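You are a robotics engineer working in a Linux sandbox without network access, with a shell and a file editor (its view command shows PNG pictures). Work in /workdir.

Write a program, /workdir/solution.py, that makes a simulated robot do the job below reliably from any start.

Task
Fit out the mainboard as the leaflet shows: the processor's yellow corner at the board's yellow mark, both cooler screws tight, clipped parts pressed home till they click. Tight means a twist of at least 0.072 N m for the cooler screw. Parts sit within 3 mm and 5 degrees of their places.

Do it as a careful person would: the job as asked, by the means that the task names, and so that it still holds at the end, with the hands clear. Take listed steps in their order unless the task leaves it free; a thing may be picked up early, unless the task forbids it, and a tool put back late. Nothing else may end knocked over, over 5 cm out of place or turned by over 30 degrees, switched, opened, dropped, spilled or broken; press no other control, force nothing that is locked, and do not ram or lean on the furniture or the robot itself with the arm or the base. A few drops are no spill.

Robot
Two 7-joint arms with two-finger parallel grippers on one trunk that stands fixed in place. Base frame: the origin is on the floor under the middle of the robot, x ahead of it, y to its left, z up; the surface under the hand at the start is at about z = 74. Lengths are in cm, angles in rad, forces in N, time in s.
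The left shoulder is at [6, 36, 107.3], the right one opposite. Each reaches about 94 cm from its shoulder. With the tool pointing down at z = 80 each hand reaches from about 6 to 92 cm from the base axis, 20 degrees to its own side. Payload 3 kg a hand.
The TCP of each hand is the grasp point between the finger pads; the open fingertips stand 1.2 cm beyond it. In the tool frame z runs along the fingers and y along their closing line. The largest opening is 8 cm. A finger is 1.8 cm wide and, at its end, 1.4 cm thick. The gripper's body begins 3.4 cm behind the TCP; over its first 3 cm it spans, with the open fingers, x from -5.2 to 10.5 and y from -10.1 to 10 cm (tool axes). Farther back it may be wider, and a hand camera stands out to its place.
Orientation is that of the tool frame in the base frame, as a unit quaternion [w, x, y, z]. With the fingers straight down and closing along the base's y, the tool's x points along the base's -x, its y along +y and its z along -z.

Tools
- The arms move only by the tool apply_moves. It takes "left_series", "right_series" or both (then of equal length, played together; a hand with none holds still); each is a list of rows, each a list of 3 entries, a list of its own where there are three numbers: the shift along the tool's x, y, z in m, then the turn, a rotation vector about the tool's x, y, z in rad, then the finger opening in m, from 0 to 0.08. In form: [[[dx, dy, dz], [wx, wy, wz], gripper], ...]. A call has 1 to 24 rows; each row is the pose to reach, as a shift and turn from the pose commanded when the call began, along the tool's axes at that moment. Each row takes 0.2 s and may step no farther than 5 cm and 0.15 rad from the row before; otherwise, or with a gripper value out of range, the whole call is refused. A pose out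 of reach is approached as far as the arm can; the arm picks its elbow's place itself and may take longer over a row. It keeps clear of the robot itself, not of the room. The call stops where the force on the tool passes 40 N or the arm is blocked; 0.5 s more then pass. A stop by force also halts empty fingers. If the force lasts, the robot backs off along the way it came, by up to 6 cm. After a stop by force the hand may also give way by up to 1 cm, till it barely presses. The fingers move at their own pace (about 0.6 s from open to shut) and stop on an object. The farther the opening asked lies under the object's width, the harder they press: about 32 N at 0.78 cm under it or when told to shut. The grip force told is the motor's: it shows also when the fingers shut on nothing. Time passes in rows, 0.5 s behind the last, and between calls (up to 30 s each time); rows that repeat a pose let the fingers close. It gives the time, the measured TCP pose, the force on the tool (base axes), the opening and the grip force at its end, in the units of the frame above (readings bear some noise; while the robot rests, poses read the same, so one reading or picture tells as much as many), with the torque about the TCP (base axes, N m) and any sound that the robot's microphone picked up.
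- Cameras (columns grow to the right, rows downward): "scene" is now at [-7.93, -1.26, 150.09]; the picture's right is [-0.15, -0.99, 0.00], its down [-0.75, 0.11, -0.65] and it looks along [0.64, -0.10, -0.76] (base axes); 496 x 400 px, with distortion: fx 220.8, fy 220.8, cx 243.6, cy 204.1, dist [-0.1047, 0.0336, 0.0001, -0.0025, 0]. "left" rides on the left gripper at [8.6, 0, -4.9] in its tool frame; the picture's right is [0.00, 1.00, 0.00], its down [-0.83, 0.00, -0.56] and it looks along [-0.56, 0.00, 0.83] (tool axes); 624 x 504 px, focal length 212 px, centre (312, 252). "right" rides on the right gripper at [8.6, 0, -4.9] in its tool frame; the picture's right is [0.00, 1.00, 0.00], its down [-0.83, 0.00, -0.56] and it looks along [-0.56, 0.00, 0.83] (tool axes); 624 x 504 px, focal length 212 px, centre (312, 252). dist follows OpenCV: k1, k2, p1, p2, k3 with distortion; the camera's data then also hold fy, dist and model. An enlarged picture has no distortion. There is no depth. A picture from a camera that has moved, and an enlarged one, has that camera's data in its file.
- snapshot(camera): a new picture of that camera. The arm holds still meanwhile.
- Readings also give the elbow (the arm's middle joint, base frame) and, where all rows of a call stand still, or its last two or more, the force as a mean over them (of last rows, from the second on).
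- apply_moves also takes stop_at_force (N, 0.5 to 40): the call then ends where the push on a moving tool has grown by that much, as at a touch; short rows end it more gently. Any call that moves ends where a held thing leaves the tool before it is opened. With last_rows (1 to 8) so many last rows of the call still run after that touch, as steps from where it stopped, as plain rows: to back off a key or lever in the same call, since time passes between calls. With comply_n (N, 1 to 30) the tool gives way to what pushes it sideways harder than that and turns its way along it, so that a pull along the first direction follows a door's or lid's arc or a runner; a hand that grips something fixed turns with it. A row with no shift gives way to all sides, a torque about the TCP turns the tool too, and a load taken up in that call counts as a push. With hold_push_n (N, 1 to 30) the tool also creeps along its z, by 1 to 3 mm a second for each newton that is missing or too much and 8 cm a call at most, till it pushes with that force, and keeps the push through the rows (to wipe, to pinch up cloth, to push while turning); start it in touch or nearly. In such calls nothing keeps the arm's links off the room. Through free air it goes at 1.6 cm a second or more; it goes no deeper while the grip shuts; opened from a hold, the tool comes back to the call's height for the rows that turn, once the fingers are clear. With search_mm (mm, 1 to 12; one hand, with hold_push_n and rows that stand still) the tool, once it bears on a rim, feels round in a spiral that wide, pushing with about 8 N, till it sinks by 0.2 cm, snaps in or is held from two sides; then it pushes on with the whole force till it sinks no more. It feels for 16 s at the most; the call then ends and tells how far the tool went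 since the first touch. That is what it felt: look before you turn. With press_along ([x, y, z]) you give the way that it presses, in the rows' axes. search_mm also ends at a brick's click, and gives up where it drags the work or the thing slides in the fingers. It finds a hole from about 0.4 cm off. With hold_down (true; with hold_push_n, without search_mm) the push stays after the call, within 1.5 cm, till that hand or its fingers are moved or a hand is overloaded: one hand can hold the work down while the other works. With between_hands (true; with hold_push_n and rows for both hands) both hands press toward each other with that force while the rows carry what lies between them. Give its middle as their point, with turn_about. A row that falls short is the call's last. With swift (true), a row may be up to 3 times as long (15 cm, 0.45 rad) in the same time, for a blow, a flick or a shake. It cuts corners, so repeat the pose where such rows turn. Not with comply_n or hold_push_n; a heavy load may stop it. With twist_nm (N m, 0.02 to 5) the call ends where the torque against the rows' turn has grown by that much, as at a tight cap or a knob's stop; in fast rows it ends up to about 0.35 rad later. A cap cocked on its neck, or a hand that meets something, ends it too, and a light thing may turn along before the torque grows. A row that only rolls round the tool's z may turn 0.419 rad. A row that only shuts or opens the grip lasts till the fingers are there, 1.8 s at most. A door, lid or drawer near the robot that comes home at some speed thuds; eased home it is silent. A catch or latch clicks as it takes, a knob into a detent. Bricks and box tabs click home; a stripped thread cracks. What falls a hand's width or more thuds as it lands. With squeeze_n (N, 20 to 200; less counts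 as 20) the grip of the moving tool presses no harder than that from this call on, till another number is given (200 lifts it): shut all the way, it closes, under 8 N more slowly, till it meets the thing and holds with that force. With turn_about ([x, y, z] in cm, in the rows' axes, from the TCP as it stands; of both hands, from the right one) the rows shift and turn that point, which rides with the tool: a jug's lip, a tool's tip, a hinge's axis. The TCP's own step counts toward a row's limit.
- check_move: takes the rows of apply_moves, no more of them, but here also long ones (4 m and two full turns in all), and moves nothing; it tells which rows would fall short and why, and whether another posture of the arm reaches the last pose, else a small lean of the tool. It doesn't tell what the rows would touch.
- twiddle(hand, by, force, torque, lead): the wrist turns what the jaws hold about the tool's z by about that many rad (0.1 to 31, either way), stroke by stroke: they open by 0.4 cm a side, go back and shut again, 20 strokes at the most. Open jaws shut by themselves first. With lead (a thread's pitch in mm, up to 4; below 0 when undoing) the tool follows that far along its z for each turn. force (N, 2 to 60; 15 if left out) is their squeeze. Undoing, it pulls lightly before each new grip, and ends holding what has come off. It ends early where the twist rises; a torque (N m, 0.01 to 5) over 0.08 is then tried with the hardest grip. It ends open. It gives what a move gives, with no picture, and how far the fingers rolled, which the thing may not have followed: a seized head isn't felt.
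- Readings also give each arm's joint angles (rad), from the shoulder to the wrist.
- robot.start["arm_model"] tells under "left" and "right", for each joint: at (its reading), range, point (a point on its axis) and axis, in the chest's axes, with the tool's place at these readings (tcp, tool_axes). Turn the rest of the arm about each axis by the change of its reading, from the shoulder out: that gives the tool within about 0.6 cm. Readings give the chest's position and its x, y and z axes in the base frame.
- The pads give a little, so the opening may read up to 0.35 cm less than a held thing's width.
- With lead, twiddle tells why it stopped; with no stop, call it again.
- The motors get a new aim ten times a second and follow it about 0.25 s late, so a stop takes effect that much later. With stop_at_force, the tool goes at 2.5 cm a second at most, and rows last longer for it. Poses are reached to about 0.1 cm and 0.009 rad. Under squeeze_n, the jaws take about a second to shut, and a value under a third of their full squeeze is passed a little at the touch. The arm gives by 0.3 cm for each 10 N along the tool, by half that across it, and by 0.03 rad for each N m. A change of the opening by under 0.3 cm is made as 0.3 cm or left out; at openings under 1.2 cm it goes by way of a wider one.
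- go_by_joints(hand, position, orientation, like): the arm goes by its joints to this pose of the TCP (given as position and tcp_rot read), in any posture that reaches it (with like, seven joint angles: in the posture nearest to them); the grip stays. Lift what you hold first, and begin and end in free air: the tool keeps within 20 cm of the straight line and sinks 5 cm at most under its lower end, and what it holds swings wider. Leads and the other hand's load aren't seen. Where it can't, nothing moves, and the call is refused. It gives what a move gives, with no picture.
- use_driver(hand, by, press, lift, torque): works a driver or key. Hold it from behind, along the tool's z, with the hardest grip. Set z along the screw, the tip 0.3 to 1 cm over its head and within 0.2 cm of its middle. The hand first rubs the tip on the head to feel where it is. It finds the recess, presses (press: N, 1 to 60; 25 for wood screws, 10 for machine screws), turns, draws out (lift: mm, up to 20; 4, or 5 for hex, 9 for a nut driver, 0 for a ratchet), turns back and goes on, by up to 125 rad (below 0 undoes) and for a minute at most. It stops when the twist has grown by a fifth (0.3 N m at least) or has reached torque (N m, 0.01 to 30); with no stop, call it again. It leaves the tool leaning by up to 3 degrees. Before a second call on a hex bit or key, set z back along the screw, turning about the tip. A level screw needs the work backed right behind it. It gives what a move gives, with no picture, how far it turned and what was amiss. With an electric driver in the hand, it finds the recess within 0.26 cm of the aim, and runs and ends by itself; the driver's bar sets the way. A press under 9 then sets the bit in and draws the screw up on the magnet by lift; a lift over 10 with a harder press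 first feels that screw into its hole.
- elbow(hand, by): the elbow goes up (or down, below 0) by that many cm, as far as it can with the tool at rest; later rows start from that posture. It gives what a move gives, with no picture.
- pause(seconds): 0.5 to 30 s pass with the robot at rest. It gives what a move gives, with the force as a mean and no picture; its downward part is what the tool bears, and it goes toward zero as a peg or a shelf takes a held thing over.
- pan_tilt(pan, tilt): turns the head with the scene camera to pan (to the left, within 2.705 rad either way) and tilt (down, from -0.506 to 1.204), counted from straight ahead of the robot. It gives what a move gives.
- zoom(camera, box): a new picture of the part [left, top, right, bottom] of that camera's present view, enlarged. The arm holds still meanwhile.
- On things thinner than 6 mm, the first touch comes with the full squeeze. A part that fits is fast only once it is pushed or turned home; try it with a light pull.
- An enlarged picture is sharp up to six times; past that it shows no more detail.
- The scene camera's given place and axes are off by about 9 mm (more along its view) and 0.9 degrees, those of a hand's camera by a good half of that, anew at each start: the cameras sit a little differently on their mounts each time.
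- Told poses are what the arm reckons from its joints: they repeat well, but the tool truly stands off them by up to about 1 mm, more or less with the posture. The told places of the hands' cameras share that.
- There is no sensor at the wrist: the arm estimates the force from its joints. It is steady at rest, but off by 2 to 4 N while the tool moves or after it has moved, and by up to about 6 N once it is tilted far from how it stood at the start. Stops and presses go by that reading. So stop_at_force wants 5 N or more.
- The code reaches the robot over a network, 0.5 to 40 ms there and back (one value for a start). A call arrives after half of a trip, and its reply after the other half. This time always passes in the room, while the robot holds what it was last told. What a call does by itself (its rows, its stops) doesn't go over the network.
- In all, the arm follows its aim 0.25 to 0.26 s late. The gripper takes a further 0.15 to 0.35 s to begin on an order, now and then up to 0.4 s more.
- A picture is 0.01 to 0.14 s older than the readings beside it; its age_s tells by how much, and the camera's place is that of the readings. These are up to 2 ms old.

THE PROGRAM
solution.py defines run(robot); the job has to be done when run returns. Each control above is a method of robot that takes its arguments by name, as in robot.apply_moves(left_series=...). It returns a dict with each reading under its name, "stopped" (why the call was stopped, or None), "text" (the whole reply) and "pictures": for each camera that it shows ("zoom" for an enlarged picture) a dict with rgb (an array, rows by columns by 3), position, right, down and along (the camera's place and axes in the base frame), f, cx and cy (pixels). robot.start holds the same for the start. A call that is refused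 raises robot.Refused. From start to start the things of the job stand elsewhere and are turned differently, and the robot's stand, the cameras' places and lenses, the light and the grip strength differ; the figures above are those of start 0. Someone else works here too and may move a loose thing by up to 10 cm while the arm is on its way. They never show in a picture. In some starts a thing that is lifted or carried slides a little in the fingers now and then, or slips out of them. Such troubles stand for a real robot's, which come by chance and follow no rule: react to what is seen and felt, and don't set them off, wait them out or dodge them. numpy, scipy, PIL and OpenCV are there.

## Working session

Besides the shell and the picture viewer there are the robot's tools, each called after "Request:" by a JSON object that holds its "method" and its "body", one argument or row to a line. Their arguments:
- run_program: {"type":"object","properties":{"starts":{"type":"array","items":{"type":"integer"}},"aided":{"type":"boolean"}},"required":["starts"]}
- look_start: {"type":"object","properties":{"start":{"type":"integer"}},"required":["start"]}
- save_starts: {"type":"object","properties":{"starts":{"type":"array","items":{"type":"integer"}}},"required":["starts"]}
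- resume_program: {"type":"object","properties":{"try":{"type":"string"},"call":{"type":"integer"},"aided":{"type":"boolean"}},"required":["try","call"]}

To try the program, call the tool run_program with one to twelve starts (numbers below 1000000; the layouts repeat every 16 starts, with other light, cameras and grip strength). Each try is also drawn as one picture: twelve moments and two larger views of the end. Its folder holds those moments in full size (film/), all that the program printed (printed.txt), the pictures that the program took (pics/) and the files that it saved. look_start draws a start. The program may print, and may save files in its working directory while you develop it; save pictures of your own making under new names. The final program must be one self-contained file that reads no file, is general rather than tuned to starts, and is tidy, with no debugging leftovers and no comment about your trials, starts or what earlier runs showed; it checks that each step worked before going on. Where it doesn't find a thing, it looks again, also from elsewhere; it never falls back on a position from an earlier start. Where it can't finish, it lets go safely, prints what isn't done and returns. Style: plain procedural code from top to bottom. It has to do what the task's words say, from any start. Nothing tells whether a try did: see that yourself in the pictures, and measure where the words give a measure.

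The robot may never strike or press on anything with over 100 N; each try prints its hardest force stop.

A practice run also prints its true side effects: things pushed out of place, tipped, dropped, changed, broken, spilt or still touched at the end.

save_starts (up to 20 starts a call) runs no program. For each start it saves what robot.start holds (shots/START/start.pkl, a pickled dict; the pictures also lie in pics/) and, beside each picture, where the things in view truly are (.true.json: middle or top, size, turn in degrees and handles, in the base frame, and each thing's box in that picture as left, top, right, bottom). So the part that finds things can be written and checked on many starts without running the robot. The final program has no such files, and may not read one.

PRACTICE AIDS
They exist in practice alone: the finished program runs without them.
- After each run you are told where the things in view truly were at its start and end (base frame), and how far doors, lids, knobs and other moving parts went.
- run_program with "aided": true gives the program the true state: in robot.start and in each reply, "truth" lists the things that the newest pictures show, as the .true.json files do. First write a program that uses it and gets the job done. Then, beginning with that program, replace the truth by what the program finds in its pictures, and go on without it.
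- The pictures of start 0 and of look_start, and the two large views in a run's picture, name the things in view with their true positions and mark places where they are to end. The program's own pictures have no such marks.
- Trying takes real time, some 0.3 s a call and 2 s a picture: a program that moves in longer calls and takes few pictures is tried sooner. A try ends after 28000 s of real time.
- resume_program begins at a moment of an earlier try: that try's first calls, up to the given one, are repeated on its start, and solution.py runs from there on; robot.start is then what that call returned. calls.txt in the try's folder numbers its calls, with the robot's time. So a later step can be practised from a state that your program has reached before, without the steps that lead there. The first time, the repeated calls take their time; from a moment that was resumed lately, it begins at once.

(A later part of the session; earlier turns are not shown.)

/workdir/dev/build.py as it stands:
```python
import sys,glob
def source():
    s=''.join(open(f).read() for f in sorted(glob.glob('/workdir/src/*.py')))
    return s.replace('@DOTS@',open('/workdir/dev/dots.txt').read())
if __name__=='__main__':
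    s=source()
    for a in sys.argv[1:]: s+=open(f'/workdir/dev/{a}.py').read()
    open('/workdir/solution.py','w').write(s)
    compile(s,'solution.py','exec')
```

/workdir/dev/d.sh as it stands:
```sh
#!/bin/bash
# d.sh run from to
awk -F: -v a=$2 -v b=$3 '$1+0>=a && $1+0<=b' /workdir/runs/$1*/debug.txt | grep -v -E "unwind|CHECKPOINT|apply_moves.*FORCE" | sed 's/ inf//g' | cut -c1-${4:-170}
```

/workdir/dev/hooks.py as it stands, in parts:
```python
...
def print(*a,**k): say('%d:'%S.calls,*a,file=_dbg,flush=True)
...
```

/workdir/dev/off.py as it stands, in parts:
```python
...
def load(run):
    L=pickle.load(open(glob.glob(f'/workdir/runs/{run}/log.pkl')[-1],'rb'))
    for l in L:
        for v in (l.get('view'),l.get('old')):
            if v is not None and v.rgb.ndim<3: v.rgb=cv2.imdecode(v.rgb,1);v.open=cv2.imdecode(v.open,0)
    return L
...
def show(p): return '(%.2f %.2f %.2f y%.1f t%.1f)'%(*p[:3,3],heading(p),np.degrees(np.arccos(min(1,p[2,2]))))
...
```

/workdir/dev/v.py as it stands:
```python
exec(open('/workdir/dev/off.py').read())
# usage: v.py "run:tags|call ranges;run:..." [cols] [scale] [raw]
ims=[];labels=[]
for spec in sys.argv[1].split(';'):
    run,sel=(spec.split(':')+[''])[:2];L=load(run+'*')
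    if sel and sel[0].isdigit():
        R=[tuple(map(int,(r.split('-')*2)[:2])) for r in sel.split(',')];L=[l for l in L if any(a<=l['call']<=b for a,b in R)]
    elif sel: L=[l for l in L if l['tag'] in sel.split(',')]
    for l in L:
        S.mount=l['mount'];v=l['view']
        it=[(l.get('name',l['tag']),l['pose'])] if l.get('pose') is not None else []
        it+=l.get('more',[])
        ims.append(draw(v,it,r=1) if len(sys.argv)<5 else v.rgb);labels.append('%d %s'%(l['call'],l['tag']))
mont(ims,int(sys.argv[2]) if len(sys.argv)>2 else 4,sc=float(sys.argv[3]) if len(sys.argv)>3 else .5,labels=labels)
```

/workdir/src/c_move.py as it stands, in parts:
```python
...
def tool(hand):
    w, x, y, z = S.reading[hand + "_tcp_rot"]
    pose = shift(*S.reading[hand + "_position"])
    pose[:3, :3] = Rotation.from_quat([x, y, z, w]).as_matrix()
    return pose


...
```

View /tmp/a.png

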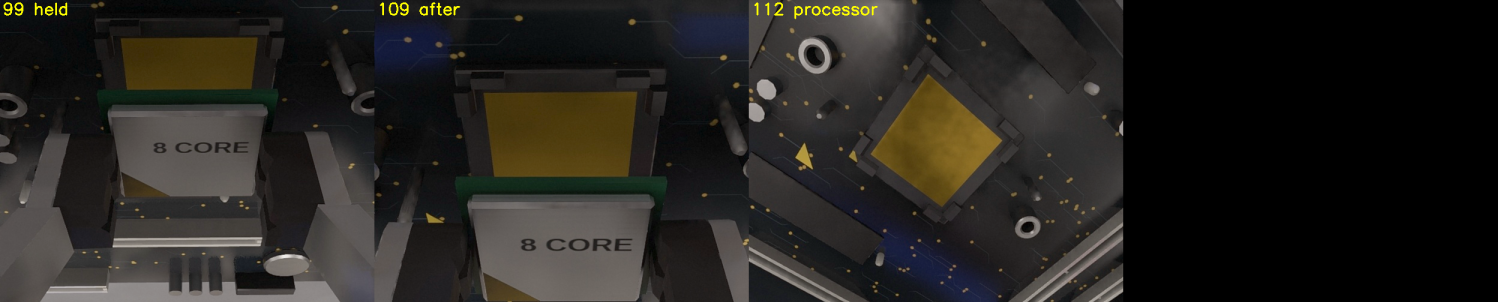

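```bash
cd /workdir && python3 dev/v.py "043_start243:440,444,450,458,462" 5 0.5; cp /tmp/a.png /tmp/b.png; cat > /tmp/q.py <<'E'
exec(open('/workdir/dev/off.py').read())
L=load('043_start243')
l=[l for l in L if l['call']==462][0]
for k,p in l['things'].items(): print(k,show(p))
print(show(l['view'].tool),l['view'].tool[:3,2])
E
python3 /tmp/q.py; dev/d.sh 043_start243 480 620 150 | head -30; dev/d.sh 043_start245 143 200 170 | head -20;  grep -n "TRUE moved socket" runs/043_start245/debug.txt
```

```text
board (51.95 -14.41 75.63 y0.4 t0.0)
stand (74.43 -54.11 74.00 y-84.5 t0.0)
driver (74.83 -58.30 74.65 y-84.5 t0.0)
holder (52.57 -43.64 74.00 y-75.3 t0.0)
memory 1 (42.25 -45.32 74.60 y-165.3 t0.0)
memory 2 (46.51 -44.20 74.60 y-165.3 t0.0)
network card (52.83 -42.12 74.60 y-75.3 t0.0)
leaflet (79.89 -17.18 74.40 y-2.0 t30.0)
video card (67.70 -31.08 76.30 y-37.6 t90.0)
block (55.35 4.59 74.00 y179.4 t0.0)
rest (42.26 8.21 74.00 y-98.1 t0.0)
frame (50.52 -10.42 75.63 y90.4 t0.0)
low sink (50.49 -5.62 75.77 y0.4 t0.0)
tall sink (43.32 -10.07 75.77 y-179.6 t0.0)
drive sink (48.36 -15.84 75.77 y-179.6 t0.0)
chipset sink (60.00 -21.15 75.77 y-179.6 t0.0)
fan (89.52 15.10 74.00 y-85.9 t0.0)
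cooler (50.52 -10.42 76.37 y-179.6 t0.0)
processor (50.52 -10.42 75.93 y0.4 t0.0)
screw 2 (61.83 11.58 74.17 y-173.1 t75.0)
screw 1 (51.64 0.23 74.17 y7.4 t75.0)
(54.04 0.56 77.36 y-172.9 t143.9) [-0.584 -0.079 -0.808]
488: inspect screw 1 (51.96 0.36 74.17 y0.0 t75.0) (51.72 0.32 74.18 y7.4 t75.0) 0.95 [0.977]
488: plan screw 1 None 0
488: plan screw 1 0.8 0
488: plan screw 1 0.4 20 5.1
488: pick screw 1 right [-0.85 0.00 2.15 | 77.5 -0.0 -162.5] 1.2400000000000002
497: hover screw 1 [-0.04 -0.08 -0.18 | -5.6 -0.0 1.5] 0.88 2.0
501: reach in [0.02 -0.05 -1.47 | 0.4 0.3 -0.1]
502: Trying again: the fingers met something
511: inspect screw 1 (51.55 0.22 74.17 y13.1 t75.0) (51.72 0.33 74.17 y7.6 t75.0) 0.96 [0.94]
511: plan screw 1 None 0
511: plan screw 1 0.8 0
511: plan screw 1 0.4 20 6.2
511: pick screw 1 right [-0.85 0.00 2.15 | 77.5 -0.0 -162.5] 1.2400000000000002
520: hover screw 1 [-0.06 0.09 -0.16 | 2.3 -0.0 -0.6] 1.0 2.0
524: reach in [0.03 0.00 -1.47 | 0.0 0.1 -0.1]
525: Trying again: the fingers met something
534: inspect screw 1 (51.54 0.40 74.19 y5.2 t75.0) (51.71 0.34 74.17 y7.6 t75.0) 0.96 [0.942]
534: plan screw 1 None 0
534: plan screw 1 0.8 0
534: plan screw 1 0.4 20 7.4
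534: pick screw 1 right [-0.85 0.00 2.15 | 77.5 -0.0 -162.5] 1.2400000000000002
543: hover screw 1 [-0.07 0.13 -0.24 | 4.5 -0.0 -1.2] 0.95 2.0
553: reach in [-0.01 -0.04 -1.45 | 0.5 0.2 -0.1]
554: Trying again: the fingers met something
573: inspect screw 1 (51.77 0.54 74.01 y23.6 t46.3) (51.66 0.37 74.35 y38.4 t73.4) 0.96 [1.037]
576: inspect screw 1 (51.77 0.54 74.01 y23.6 t46.3) (51.71 0.34 74.17 y41.6 t74.2) 0.91 [0.875]
576: plan screw 1 None 0
576: plan screw 1 0.8 0
576: plan screw 1 0.4 20 9.1
576: pick screw 1 right [-0.82 0.00 2.16 | 76.4 -0.0 -163.0] 1.2400000000000002
143: eased r f[0.4,2.1,3.0] tq[-0.27,0.08,0.04] w5.66 g32 | 
143: seated [0.03 -0.01 -0.00 | 0.1 -0.0 0.1]
148: TRUE moved socket frame [54.0, -6.1, 76.0] 94.0 0 first [ 45.   21.2  74.4 -13.8   0. ]
148: after [0.03 -0.03 0.03 | 0.1 0.0 0.1] 0.92
151: inspect low sink (76.89 -4.74 74.00 y-163.0 t0.0) (76.86 -4.81 73.99 y-162.4 t0.0) 0.99 [1.417]
151: plan low sink None 11 1.1
151: pick low sink right [0.00 0.00 1.95 | -0.0 -0.0 -180.0] 2.4000000000000004
155: hover low sink [-0.06 0.02 0.00 | 0.0 -0.0 -0.1] 0.96 1.5
158: reach in [-0.04 -0.01 -0.04 | 0.1 -0.1 0.1]
159: shut 1.51 1.6 r f[0.7,1.8,-2.1] tq[-0.03,0.18,-0.1] w1.51 g32 | 
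162: TRUE held low sink off(tool) [ 0.02 -0.02 -0.08] in tool [ 0.06 -0.02  1.1 ] yaw 17.0 tilt 0 belief (76.92 -4.78 77.47 y-162.6 t0.1)
162: in hand low sink [-0.03 -0.04 -0.01 | -0.2 1.2 0.1] 0.82 1.51
162: seat costs 0.9
162: seat costs 0.9
165: TRUE held low sink off(tool) [ 0.02  0.05 -0.09] in tool [0.06 0.01 1.08] yaw 4.0 tilt 1 belief (53.63 -1.44 78.06 y-175.8 t0.4)
165: dots ('[0.01 0.02 0.04 | -0.1 0.1 0.1]', 35)
166: TRUE held low sink off(tool) [ 0.02  0.05 -0.09] in tool [0.06 0.01 1.08] yaw 4.0 tilt 1 belief (53.63 -1.44 78.06 y-175.8 t0.4)
166: in hand low sink [0.03 -0.00 -0.02 | -0.1 0.3 -0.0] 0.8 1.51
168: over [0.01 0.04 1.08 | 0.2 -0.0 0.3]
169: lowered [0.01 0.01 0.11 | 0.0 -0.2 0.3]
87:148: TRUE moved socket frame [54.0, -6.1, 76.0] 94.0 0 first [ 45.   21.2  74.4 -13.8   0. ]
174:258: TRUE moved socket frame [53.7, -6.4, 76.5] 104.0 8 first [ 45.   21.2  74.4 -13.8   0. ]
236:339: TRUE moved socket frame [53.7, -6.2, 76.5] 102.0 4 first [ 45.   21.2  74.4 -13.8   0. ]
337:457: TRUE moved socket frame [53.7, -6.0, 76.5] 101.0 8 first [ 45.   21.2  74.4 -13.8   0. ]
519:670: TRUE moved socket frame [54.0, -6.3, 76.2] 95.0 6 first [ 45.   21.2  74.4 -13.8   0. ]
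```

View /tmp/b.png

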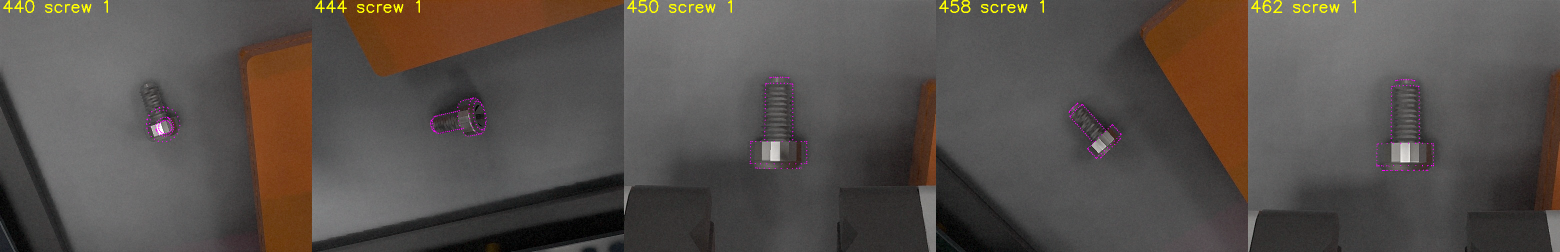

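```bash
cd /workdir && awk -F: '$1+0>=225 && $1+0<=300' runs/043_start245/debug.txt | grep -v "unwind\|inspect\|plan\|seat costs" | cut -c1-200 | head -50; python3 dev/v.py "043_start245:236-260" 4 0.6
```

```text
228: hover drive sink [-0.01 -0.04 -0.02 | -0.0 0.0 0.0] 1.0 1.0
231: reach in [0.03 -0.00 0.06 | 0.0 0.1 0.2]
232: shut 2.07 2.2 l f[0.2,-0.6,-0.1] tq[0.26,-0.1,-0.03] w2.07 g32 | 
235: TRUE held drive sink off(tool) [ 0.04 -0.02 -0.03] in tool [-0.01 -0.02  1.26] yaw 76.0 tilt 0 belief (72.51 33.66 77.47 y-104.1 t0.0)
235: in hand drive sink [0.03 -0.02 -0.01 | 0.3 0.1 -0.2] 1.0 2.07
240: TRUE held drive sink off(tool) [ 0.06 -0.01 -0.03] in tool [ 0.05 -0.04  1.25] yaw -176.0 tilt 0 belief (52.16 -11.69 78.17 y4.1 t0.3)
240: dots ('[0.13 -0.05 -0.02 | -0.0 -0.0 0.0]', 41)
240: CHECKPOINT over drive sink 240 368.7 cpu 44 MB 357
241: TRUE held drive sink off(tool) [ 0.06 -0.01 -0.03] in tool [ 0.05 -0.04  1.25] yaw -176.0 tilt 0 belief (52.16 -11.69 78.17 y4.1 t0.3)
241: in hand drive sink [0.00 -0.00 -0.00 | 0.0 0.0 0.1] 0.99 2.07
245: over [0.03 -0.01 1.04 | -0.3 0.0 0.1]
246:     apply_moves l f[-0.2,0.9,1.6] tq[-0.06,-0.08,0.0] w2.07 g32 | stopped in row 8 (left hand): FORCE
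246: lowered [0.05 -0.00 0.15 | -0.1 0.0 0.1]
247: push (52.27 -11.73 77.64 y-176.1 t179.9) l f[-1.8,2.4,7.2] tq[0.01,-0.04,0.02] w2.07 g31 | 
248: push (52.26 -11.73 77.63 y-176.1 t179.9) l f[-1.1,1.7,12.0] tq[0.01,-0.02,0.0] w2.07 g32 | 
249: push (52.27 -11.74 77.62 y-176.2 t179.8) l f[-2.3,3.2,15.8] tq[0.01,-0.02,-0.02] w2.07 g32 | 
250:     apply_moves l f[-4.1,4.6,20.3] tq[-0.03,0.08,-0.06] w2.07 g32 | heard: snap
250: push (52.21 -11.70 77.52 y-176.2 t179.7) l f[-4.1,4.6,20.3] tq[-0.03,0.08,-0.06] w2.07 g32 | heard: snap
251: eased l f[1.8,-0.3,4.6] tq[-0.12,-0.03,-0.07] w2.07 g32 | 
251: seated [-0.00 -0.00 0.02 | -0.5 -0.2 0.0]
254: CHECKPOINT drive sink 254 385.9 cpu 44 MB 357
258: TRUE moved bare mainboard [55.8, -10.7, 76.1] 6.0 0 first [ 55.7 -10.1  76.1   0.4   0. ]
258: TRUE moved processor [54.0, -6.8, 76.1] 6.0 0 first [44.9  7.  75.7 -8.1  0. ]
258: TRUE moved socket frame [53.7, -6.4, 76.5] 104.0 8 first [ 45.   21.2  74.4 -13.8   0. ]
258: TRUE moved tall regulator heat sink [46.8, -7.1, 76.9] 6.0 0 first [54.3 20.3 75.1 -8.6  0. ]
258: TRUE moved low regulator heat sink [53.5, -2.1, 76.5] 6.0 0 first [76.9 -4.8 74.7  1.8  0. ]
258: TRUE moved drive heat sink [52.3, -12.4, 76.3] -174.0 0 first [72.6 33.7 74.5  7.6  0. ]
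258: pick chipset sink left [-0.16 0.00 2.02 | -18.8 0.0 -179.0] 4.4
263: hover chipset sink [0.02 0.03 -0.00 | -0.0 -0.0 0.0] 1.0 1.25
266: reach in [-0.03 -0.02 0.04 | 0.3 0.0 -0.1]
267: shut 3.5 3.6 l f[0.0,0.0,0.6] tq[0.0,0.1,-0.13] w3.50 g32 | 
270: TRUE held chipset sink off(tool) [-0.06  0.   -0.01] in tool [0.42 0.   1.3 ] yaw -96.0 tilt 0 belief (56.40 39.56 77.48 y84.4 t0.3)
270: in hand chipset sink [0.01 -0.04 0.01 | -0.3 0.4 0.1] 0.99 3.5
275: TRUE held chipset sink off(tool) [ 0.01 -0.   -0.03] in tool [ 0.5  -0.03  1.28] yaw 4.0 tilt 0 belief (64.21 -16.30 78.17 y-176.1 t0.2)
275: dots ('[0.08 -0.61 0.00 | -0.1 -0.0 1.7]', 41)
275: CHECKPOINT over chipset sink 275 416.4 cpu 45 MB 357
276: TRUE held chipset sink off(tool) [ 0.01 -0.   -0.03] in tool [ 0.5  -0.03  1.28] yaw 4.0 tilt 0 belief (64.21 -16.30 78.17 y-176.1 t0.2)
276: in hand chipset sink [0.00 -0.00 0.00 | -0.1 -0.1 0.0] 1.0 3.5
284: over [-0.01 -0.06 1.00 | 0.0 -0.0 0.0]
285: lowered [0.00 0.03 0.12 | 0.0 -0.0 0.0]
286: push (64.69 -16.66 77.84 y-174.3 t167.7) l f[-2.3,5.1,9.1] tq[-0.1,-0.03,-0.13] w3.49 g32 | 
287: push (64.69 -16.65 77.83 y-174.3 t167.6) l f[-0.9,3.9,13.1] tq[-0.05,0.02,-0.1] w3.49 g32 | 
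288: push (64.69 -16.65 77.83 y-174.3 t167.6) l f[-2.3,5.4,16.5] tq[-0.02,0.04,-0.12] w3.49 g32 | 
289:     apply_moves l f[-1.8,4.9,20.6] tq[0.04,0.17,-0.04] w3.50 g32 | heard: snap
289: push (64.64 -16.61 77.73 y-174.3 t167.5) l f[-1.8,4.9,20.6] tq[0.04,0.17,-0.04] w3.50 g32 | heard: snap
291: eased l f[2.8,0.1,4.3] tq[-0.1,0.02,-0.05] w3.50 g32 | 
291: seated [0.01 -0.01 0.02 | 0.2 0.2 0.0]
294: CHECKPOINT chipset sink 294 432.6 cpu 45 MB 357
298: TRUE moved chipset heat sink [64.4, -16.7, 76.4] 6.0 0 first [56.4 39.6 74.6 -9.6  0. ]
298: pick cooler left [0.00 0.00 2.50 | -0.0 -0.0 -180.0] 6.6
```

```bash
cd /workdir && for d in runs/04[23]*; do awk '/pick drive sink/{f=1} /CHECKPOINT drive sink/{f=0} f' $d/debug.txt | grep -E "pick drive|in hand|seated|snap|TRUE held" | tail -4 | sed 's/TRUE held drive sink//; s/belief.*//; s/apply_moves//' | cut -c1-110 | tr '\n' ' ' | sed 's/in hand drive sink//; s/  */ /g'; echo; done
```

```text
302: [0.02 -0.01 -0.02 | -0.2 0.1 -0.1] 0.98 2.07 316: l f[-3.5,0.6,22.6] tq[0.31,-0.2,-0.14] w2.07 g36 | heard: snap 316: push (62.28 -13.42 77.59 y173.5 t179.2) l f[-3.5,0.6,22.6] tq[0.31,-0.2,-0.14] w2.07 g36 | heard: snap 318: seated [-0.05 -0.01 0.03 | 0.0 -0.4 -0.1] 
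233: [0.01 -0.00 -0.01 | -0.1 0.1 -0.0] 1.0 2.07 240: r f[-4.1,-2.5,17.9] tq[0.16,-0.28,0.09] w2.07 g36 | heard: snap 240: push (60.01 -3.77 77.57 y-93.8 t179.5) r f[-4.1,-2.5,17.9] tq[0.16,-0.28,0.09] w2.07 g36 | heard: snap 242: seated [0.01 0.01 -0.01 | -0.0 -0.1 -0.1] 
307: [0.02 -0.01 -0.02 | 0.1 0.2 0.2] 0.99 2.08 316: l f[-2.6,1.5,22.3] tq[0.1,-0.09,-0.03] w2.08 g32 | heard: snap 316: push (52.22 -11.69 77.53 y4.0 t179.7) l f[-2.6,1.5,22.3] tq[0.1,-0.09,-0.03] w2.08 g32 | heard: snap 318: seated [-0.05 -0.01 0.01 | 0.3 0.3 -0.0] 
239: [0.02 -0.00 -0.02 | 0.1 0.1 0.1] 0.98 2.08 246: r f[-3.9,-3.7,20.0] tq[-0.09,-0.11,0.17] w2.08 g44 | heard: snap 246: push (61.92 -2.14 77.53 y-0.1 t179.7) r f[-3.9,-3.7,20.0] tq[-0.09,-0.11,0.17] w2.08 g44 | heard: snap 248: seated [-0.03 0.02 0.04 | -0.3 0.3 -0.1] 
283: [0.01 0.00 -0.00 | 0.0 0.0 -0.0] 0.99 2.09 292: r f[-4.6,-1.7,23.5] tq[-0.32,0.14,0.2] w2.09 g33 | heard: snap 292: push (71.40 2.81 77.48 y-90.2 t179.3) r f[-4.6,-1.7,23.5] tq[-0.32,0.14,0.2] w2.09 g33 | heard: snap 294: seated [0.00 0.00 -0.04 | -0.6 -0.5 0.1] 
379: [0.02 -0.01 -0.02 | 0.1 0.1 0.1] 1.0 2.08 386: l f[-3.5,2.0,17.8] tq[0.18,-0.2,0.07] w2.08 g43 | heard: snap 386: push (49.29 -15.49 77.62 y-174.5 t179.6) l f[-3.5,2.0,17.8] tq[0.18,-0.2,0.07] w2.08 g43 | heard: snap 388: seated [-0.05 -0.01 0.01 | 0.0 0.1 -0.1] 
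250: [0.01 0.00 0.24 | 0.1 -0.0 -0.0] 1.0 2.08 259: l f[-1.1,-1.5,22.2] tq[0.25,-0.08,0.06] w2.08 g34 | heard: snap 259: push (59.14 -11.34 77.52 y86.1 t179.4) l f[-1.1,-1.5,22.2] tq[0.25,-0.08,0.06] w2.08 g34 | heard: snap 261: seated [0.00 -0.02 -0.33 | 0.3 -0.3 0.0] 
306: [0.01 -0.01 -0.01 | 0.3 0.1 0.1] 0.99 2.09 313: l f[-0.4,2.0,19.9] tq[0.11,0.07,0.02] w2.09 g28 | heard: snap 313: push (60.98 -11.67 77.57 y4.8 t179.0) l f[-0.4,2.0,19.9] tq[0.11,0.07,0.02] w2.09 g28 | heard: snap 315: seated [0.05 0.01 0.06 | -0.1 -0.2 0.0] 
298: [0.01 0.00 -0.01 | 0.2 0.1 0.1] 0.99 2.08 311: l f[-3.9,2.9,19.0] tq[0.11,0.01,0.11] w2.08 g42 | heard: snap 311: push (62.74 0.62 77.56 y92.1 t179.6) l f[-3.9,2.9,19.0] tq[0.11,0.01,0.11] w2.08 g42 | heard: snap 313: seated [-0.02 -0.02 0.02 | 0.1 -0.1 0.1] 
243: [0.01 -0.00 -0.00 | 0.1 0.0 0.1] 0.99 2.08 251: l f[-3.1,2.7,18.3] tq[-0.02,-0.01,0.04] w2.08 g39 | heard: snap 251: push (57.74 -18.68 77.59 y84.5 t179.4) l f[-3.1,2.7,18.3] tq[-0.02,-0.01,0.04] w2.08 g39 | heard: snap 253: seated [0.00 -0.03 0.02 | 0.1 -0.3 -0.2] 
617: [0.01 -0.00 -0.01 | -0.1 0.1 -0.1] 0.99 2.08 624: r f[-5.5,-0.6,19.5] tq[-0.14,-0.03,-0.17] w2.08 g33 | heard: snap 624: push (60.07 -3.78 77.53 y-93.8 t179.6) r f[-5.5,-0.6,19.5] tq[-0.14,-0.03,-0.17] w2.08 g33 | heard: snap 626: seated [0.01 -0.01 0.02 | -0.0 0.1 -0.1] 
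265: [0.02 0.00 -0.02 | 0.2 0.1 0.1] 0.99 2.06 275: r f[-3.3,1.3,17.1] tq[-0.14,0.04,0.32] w2.06 g45 | heard: snap 275: push (48.09 -15.87 77.83 y-179.1 t168.1) r f[-3.3,1.3,17.1] tq[-0.14,0.04,0.32] w2.06 g45 | heard: snap 276: seated [0.02 -0.00 0.04 | -0.2 0.1 0.1] 
238: [0.02 0.00 -0.02 | 0.1 0.2 0.1] 0.97 2.09 245: l f[-2.5,4.0,19.2] tq[0.0,-0.13,0.05] w2.09 g33 | heard: snap 245: push (45.86 -12.82 77.57 y91.1 t179.4) l f[-2.5,4.0,19.2] tq[0.0,-0.13,0.05] w2.09 g33 | heard: snap 247: seated [0.02 0.01 0.02 | -0.2 -0.1 0.0] 
241: [0.00 -0.00 -0.00 | 0.0 0.0 0.1] 0.99 2.07 250: l f[-4.1,4.6,20.3] tq[-0.03,0.08,-0.06] w2.07 g32 | heard: snap 250: push (52.21 -11.70 77.52 y-176.2 t179.7) l f[-4.1,4.6,20.3] tq[-0.03,0.08,-0.06] w2.07 g32 | heard: snap 251: seated [-0.00 -0.00 0.02 | -0.5 -0.2 0.0] 
257: [0.01 0.00 -0.01 | -0.0 0.1 -0.0] 1.0 2.08 263: l f[-1.8,3.4,16.8] tq[0.24,0.2,-0.12] w2.08 g39 | heard: snap 263: push (50.05 -6.83 77.56 y86.0 t179.6) l f[-1.8,3.4,16.8] tq[0.24,0.2,-0.12] w2.08 g39 | heard: snap 264: seated [-0.01 0.04 0.04 | 0.3 0.1 0.1] 
252: [0.02 -0.00 -0.01 | 0.1 0.1 0.1] 0.99 2.08 262: l f[-4.3,2.4,14.2] tq[-0.07,-0.14,-0.08] w2.08 g33 | heard: snap 262: push (45.78 -11.10 77.59 y177.1 t179.8) l f[-4.3,2.4,14.2] tq[-0.07,-0.14,-0.08] w2.08 g33 | heard: snap 263: seated [0.03 0.01 0.05 | 0.2 -0.0 0.1] 
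334: [0.02 0.01 -0.01 | 0.0 0.1 -0.0] 1.0 2.09 340: l f[-6.1,2.4,18.2] tq[0.07,0.04,0.03] w2.09 g31 | heard: snap 340: push (49.28 -15.44 77.58 y-174.4 t179.5) l f[-6.1,2.4,18.2] tq[0.07,0.04,0.03] w2.09 g31 | heard: snap 342: seated [-0.03 -0.01 -0.04 | -0.0 -0.1 -0.2] 
285: [0.01 0.01 -0.01 | 0.0 0.1 0.0] 0.99 2.07 297: l f[-5.2,1.8,20.8] tq[0.02,-0.09,0.11] w2.07 g34 | heard: snap 297: push (70.56 -1.24 77.50 y-174.8 t179.5) l f[-5.2,1.8,20.8] tq[0.02,-0.09,0.11] w2.07 g34 | heard: snap 299: seated [0.01 0.01 -0.03 | 0.3 0.5 -0.0] 
270: [0.01 0.00 -0.00 | 0.1 0.0 0.1] 1.0 2.09 278: l f[-2.5,5.2,21.7] tq[-0.1,0.29,0.03] w2.09 g31 | heard: snap 278: push (59.15 -11.34 77.53 y85.9 t179.5) l f[-2.5,5.2,21.7] tq[-0.1,0.29,0.03] w2.09 g31 | heard: snap 280: seated [0.00 0.00 0.02 | 0.2 -0.2 -0.1] 
229: [0.01 -0.00 -0.00 | -0.0 0.1 0.1] 0.94 2.08 237: l f[-2.8,2.2,20.4] tq[0.17,0.04,-0.04] w2.08 g31 | heard: snap 237: push (62.56 0.67 77.50 y92.4 t179.7) l f[-2.8,2.2,20.4] tq[0.17,0.04,-0.04] w2.08 g31 | heard: snap 239: seated [-0.00 -0.02 -0.10 | 0.5 -0.1 0.0] 
```

```bash
cd /workdir && cat > dev/s.sh <<'E'
#!/bin/bash
# s.sh run from to [width] : the essentials only
awk -F: -v a=$2 -v b=$3 '$1+0>=a && $1+0<=b' /workdir/runs/$1*/debug.txt | grep -E "DROP|TRUE moved|inspect|pick |hover|reach in|shut|in hand|Trying|handover|taker|put down|lowered|moved|searched|seated|plan" | grep -v "yellow" | sed 's/ first .*//; s/ [lr] f\[.*//; s/network card/N/; s/video card/V/; s/memory stick/M/; s/memory /M/; s/Trying again/!!/' | sed -E 's/([0-9]\.[0-9]{2})[0-9]+/\1/g' | cut -c1-${4:-140}
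E
chmod +x dev/s.sh; dev/s.sh 043_start241 1255 1420 | head -40; python3 dev/v.py "043_start241:1270-1350" 5 0.45
```

```text
1257: in hand N [0.02 0.07 0.01 | -0.1 0.1 -0.1] 0.88 0.81
1259: DROP N (66.84 -7.58 81.08 y79.4 t0.3)
1262: !!: DROPPED N
1266: TRUE moved N [71.5, -5.5, 74.8] 85.0 97
1277: inspect N (68.52 -6.12 75.72 y85.1 t97.6) (68.58 -6.11 75.64 y85.1 t97.4) 0.8 [1.32]
1280: inspect N (68.52 -6.12 75.72 y85.1 t97.6) (68.52 -6.11 75.67 y85.1 t97.5) 0.74 [1.24]
1280: plan N None 0 inf
1280: plan N 0.8 0 inf
1280: plan N 0.4 0 inf
1280: plan askew N 0.7 1.5
1280: pick N right [0.02 1.17 2.63 | -65.7 -84.1 -69.0] 6.59
1285: hover N [-0.01 0.05 0.18 | -0.1 0.7 -0.1] 0.72 1.0
1288: reach in [0.03 0.01 -0.01 | -0.1 0.0 -0.1]
1289: shut 0.0 5.89
1291: !!: the fingers did not get hold of the N
1294: TRUE moved N [72.2, -2.5, 74.7] 76.0 90
1294: inspect N (68.71 -6.14 75.70 y85.8 t97.5) (69.17 -2.58 75.71 y78.3 t97.5) 0.54 [0.89]
1297: inspect N (68.71 -6.14 75.70 y85.8 t97.5) (69.08 -2.56 75.35 y76.1 t89.8) 0.81 [1.22]
1297: plan N None 0 inf
1297: plan N 0.8 0 inf
1297: plan N 0.4 0 inf
1297: plan askew N 0.7 0.9
1297: pick N right [0.36 0.82 3.08 | -70.0 75.4 86.3] 7.53
1303: hover N [-0.15 -0.00 0.05 | -0.0 0.0 -0.0] 0.89 1.5
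1306: reach in [-0.05 0.03 -0.04 | -0.2 -0.1 0.0]
1313: shut 0.0 6.83
1315: !!: the fingers did not get hold of the N
1320: TRUE moved N [72.4, 0.5, 74.4] 90.0 90
1333: inspect N (69.45 -0.30 75.06 y89.6 t90.2) (69.41 -0.41 75.05 y90.2 t91.2) 0.82 [1.35]
1336: inspect N (69.45 -0.30 75.06 y89.6 t90.2) (69.42 -0.44 74.98 y90.4 t90.4) 0.73 [1.26]
1336: plan N None 0 inf
1336: plan N 0.8 0 inf
1336: plan N 0.4 0 inf
1336: plan askew N 0.7 1.5
1336: pick N left [0.47 1.09 2.99 | -73.5 66.8 72.6] 7.13
1343: hover N [-0.04 -0.01 -0.17 | -0.0 0.1 0.0] 0.82 1.0
1346: reach in [-0.03 0.03 -0.03 | 0.1 0.1 0.3]
1347: shut 0.0 6.43
1349: !!: the fingers did not get hold of the N
1353: TRUE moved N [72.6, 3.6, 74.4] 90.0 90
```

View /tmp/a.png

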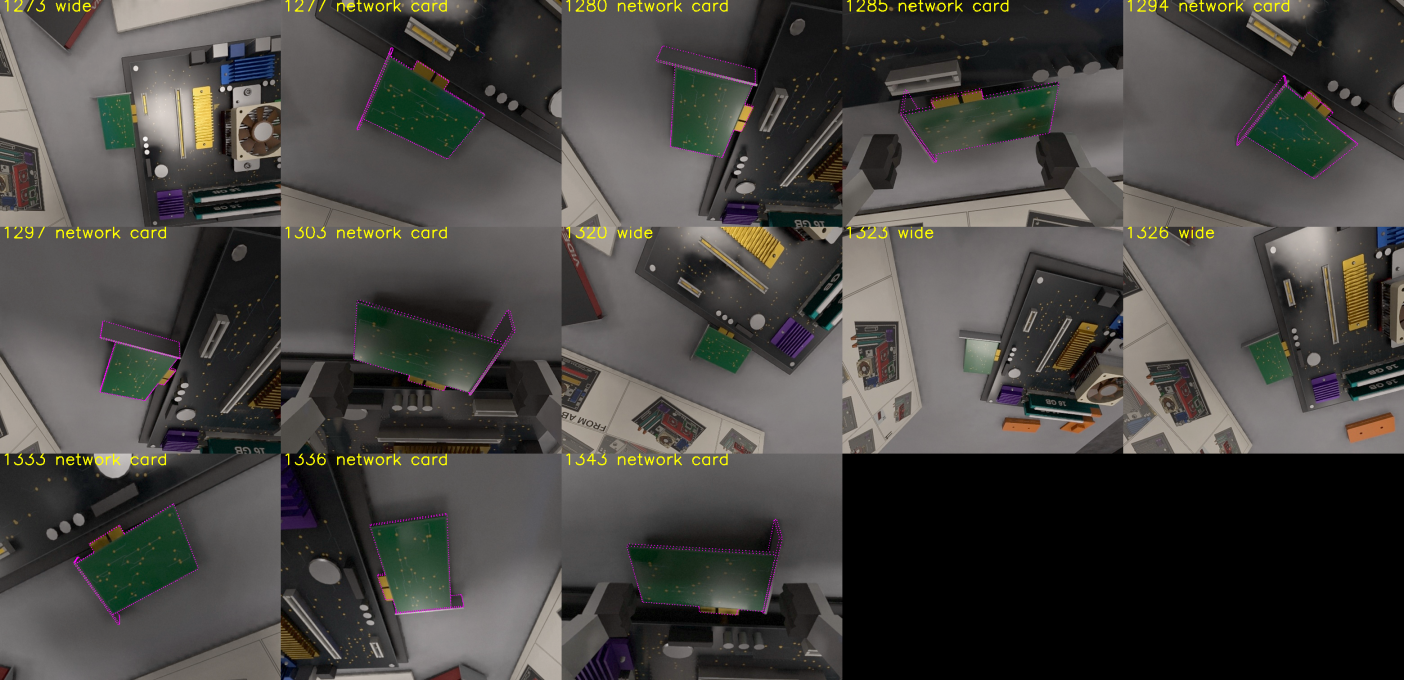

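```bash
cd /workdir && dev/s.sh 043_start245 970 1080 | head -24; dev/s.sh 043_start246 640 750 | head -22;  dev/s.sh 043_start251 690 780 | head -12; python3 dev/v.py "043_start245:985-1005;043_start246:660-677;043_start251:700-742" 6 0.4
```

```text
972: !!: DROPPED M2
975: TRUE moved M [57.7, -22.6, 74.7] -84.0 74
985: inspect M2 (57.77 -24.27 74.32 y-90.3 t82.9) (58.57 -24.24 73.12 y-111.1 t84.7) 0.96 [1.44]
988: inspect M2 (57.77 -24.27 74.32 y-90.3 t82.9) (57.82 -24.25 74.31 y-91.2 t80.8) 0.68 [1.44]
988: plan M2 None 0 inf
988: plan M2 0.8 0 inf
988: plan M2 0.4 0 inf
988: plan askew M2 0.7 2.9
988: pick M2 left [1.25 -4.67 0.11 | -14.8 79.8 -15.7] 5.35
997: hover M2 [-0.01 -0.06 0.10 | 0.6 0.0 0.1] 0.49 1.25
1002: reach in [-0.03 -0.02 -0.01 | -0.0 0.0 0.2]
1003: shut 0.0 4.65
1005: !!: the fingers did not get hold of the M2
1012: TRUE moved M [61.9, -22.1, 74.7] -84.0 73
1012: inspect M2 (57.75 -24.15 74.31 y-90.6 t80.8) (60.87 -23.82 74.31 y-91.0 t80.8) 0.49 [1.22]
1015: inspect M2 (57.75 -24.15 74.31 y-90.6 t80.8) (62.00 -23.70 74.10 y-86.0 t75.5) 0.71 [1.45]
1015: plan M2 None 0 inf
1015: plan M2 0.8 0 inf
1015: plan M2 0.4 0 inf
1015: plan askew M2 0.7 2.5
1015: pick M2 right [1.47 4.69 1.88 | -97.2 21.3 -125.4] 5.62
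1020: hover M2 [-0.01 -0.03 0.04 | -0.1 0.0 -0.0] 0.61 1.25
1029: reach in [-0.01 -0.02 -0.03 | 0.1 -0.1 -0.1]
1030: shut 0.0 4.92
642: !!: DROPPED M1
646: TRUE moved M [50.7, -24.3, 74.7] -94.0 76
658: inspect M1 (50.63 -25.91 74.23 y-94.2 t75.8) (50.68 -25.93 74.34 y-91.5 t78.3) 0.77 [1.39]
661: inspect M1 (50.63 -25.91 74.23 y-94.2 t75.8) (50.68 -25.92 74.31 y-91.5 t77.2) 0.74 [1.41]
661: plan M1 None 0 inf
661: plan M1 0.8 0 inf
661: plan M1 0.4 0 inf
661: plan askew M1 0.7 2.3
661: pick M1 left [1.36 -3.32 0.51 | -8.3 76.9 -10.7] 7.76
671: hover M1 [-0.02 0.03 0.09 | -0.7 0.0 -0.2] 0.6 1.25
674: reach in [0.02 -0.00 -0.05 | -0.2 0.1 -0.0]
675: shut 0.0 7.06
677: !!: the fingers did not get hold of the M1
684: TRUE moved M [54.9, -24.3, 74.7] -94.0 73
684: inspect M1 (50.72 -25.84 74.31 y-92.2 t77.2) (52.84 -25.75 74.31 y-93.9 t77.2) 0.62 [1.10]
684: plan M1 None 0 inf
684: plan M1 0.8 0 inf
684: plan M1 0.4 0 inf
684: plan askew M1 0.7 2.3
684: pick M1 left [1.34 -3.28 0.36 | -6.6 77.0 -8.7] 7.70
692: hover M1 [-0.03 0.05 0.14 | 0.4 0.0 0.1] 0.61 1.25
695: reach in [-0.02 0.00 0.00 | -0.0 -0.2 0.1]
693: shut 0.65 0.62
696: in hand M2 [0.02 -0.01 -0.03 | -0.3 0.1 0.1] 0.81 0.65
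697: DROP M2 (60.86 -14.69 81.13 y-177.8 t0.2)
700: !!: DROPPED M2
704: TRUE moved M [59.2, -10.0, 76.6] -175.0 57
714: inspect M2 (60.50 -9.92 75.56 y-175.4 t51.4) (60.47 -9.96 75.56 y-174.0 t51.9) 0.7 [1.24]
717: inspect M2 (60.50 -9.92 75.56 y-175.4 t51.4) (60.51 -9.94 75.60 y-174.7 t52.8) 0.62 [1.22]
721: inspect M2 (60.56 -9.97 75.72 y6.8 t57.0) (60.62 -9.93 75.66 y4.1 t56.4) 0.65 [1.03]
724: inspect M2 (60.56 -9.97 75.72 y6.8 t57.0) (60.65 -9.93 75.65 y4.2 t57.1) 0.59 [1.04]
727: inspect M2 (60.05 -9.93 75.53 y-173.1 t40.5) (60.45 -9.94 75.63 y-172.3 t51.5) 0.67 [1.20]
730: inspect M2 (60.05 -9.93 75.53 y-173.1 t40.5) (60.49 -9.93 75.60 y-173.7 t52.3) 0.64 [1.22]
733: inspect M2 (60.62 -9.81 75.79 y-175.7 t66.3) (60.68 -9.78 75.31 y-178.2 t55.0) 0.73 [1.19]
```

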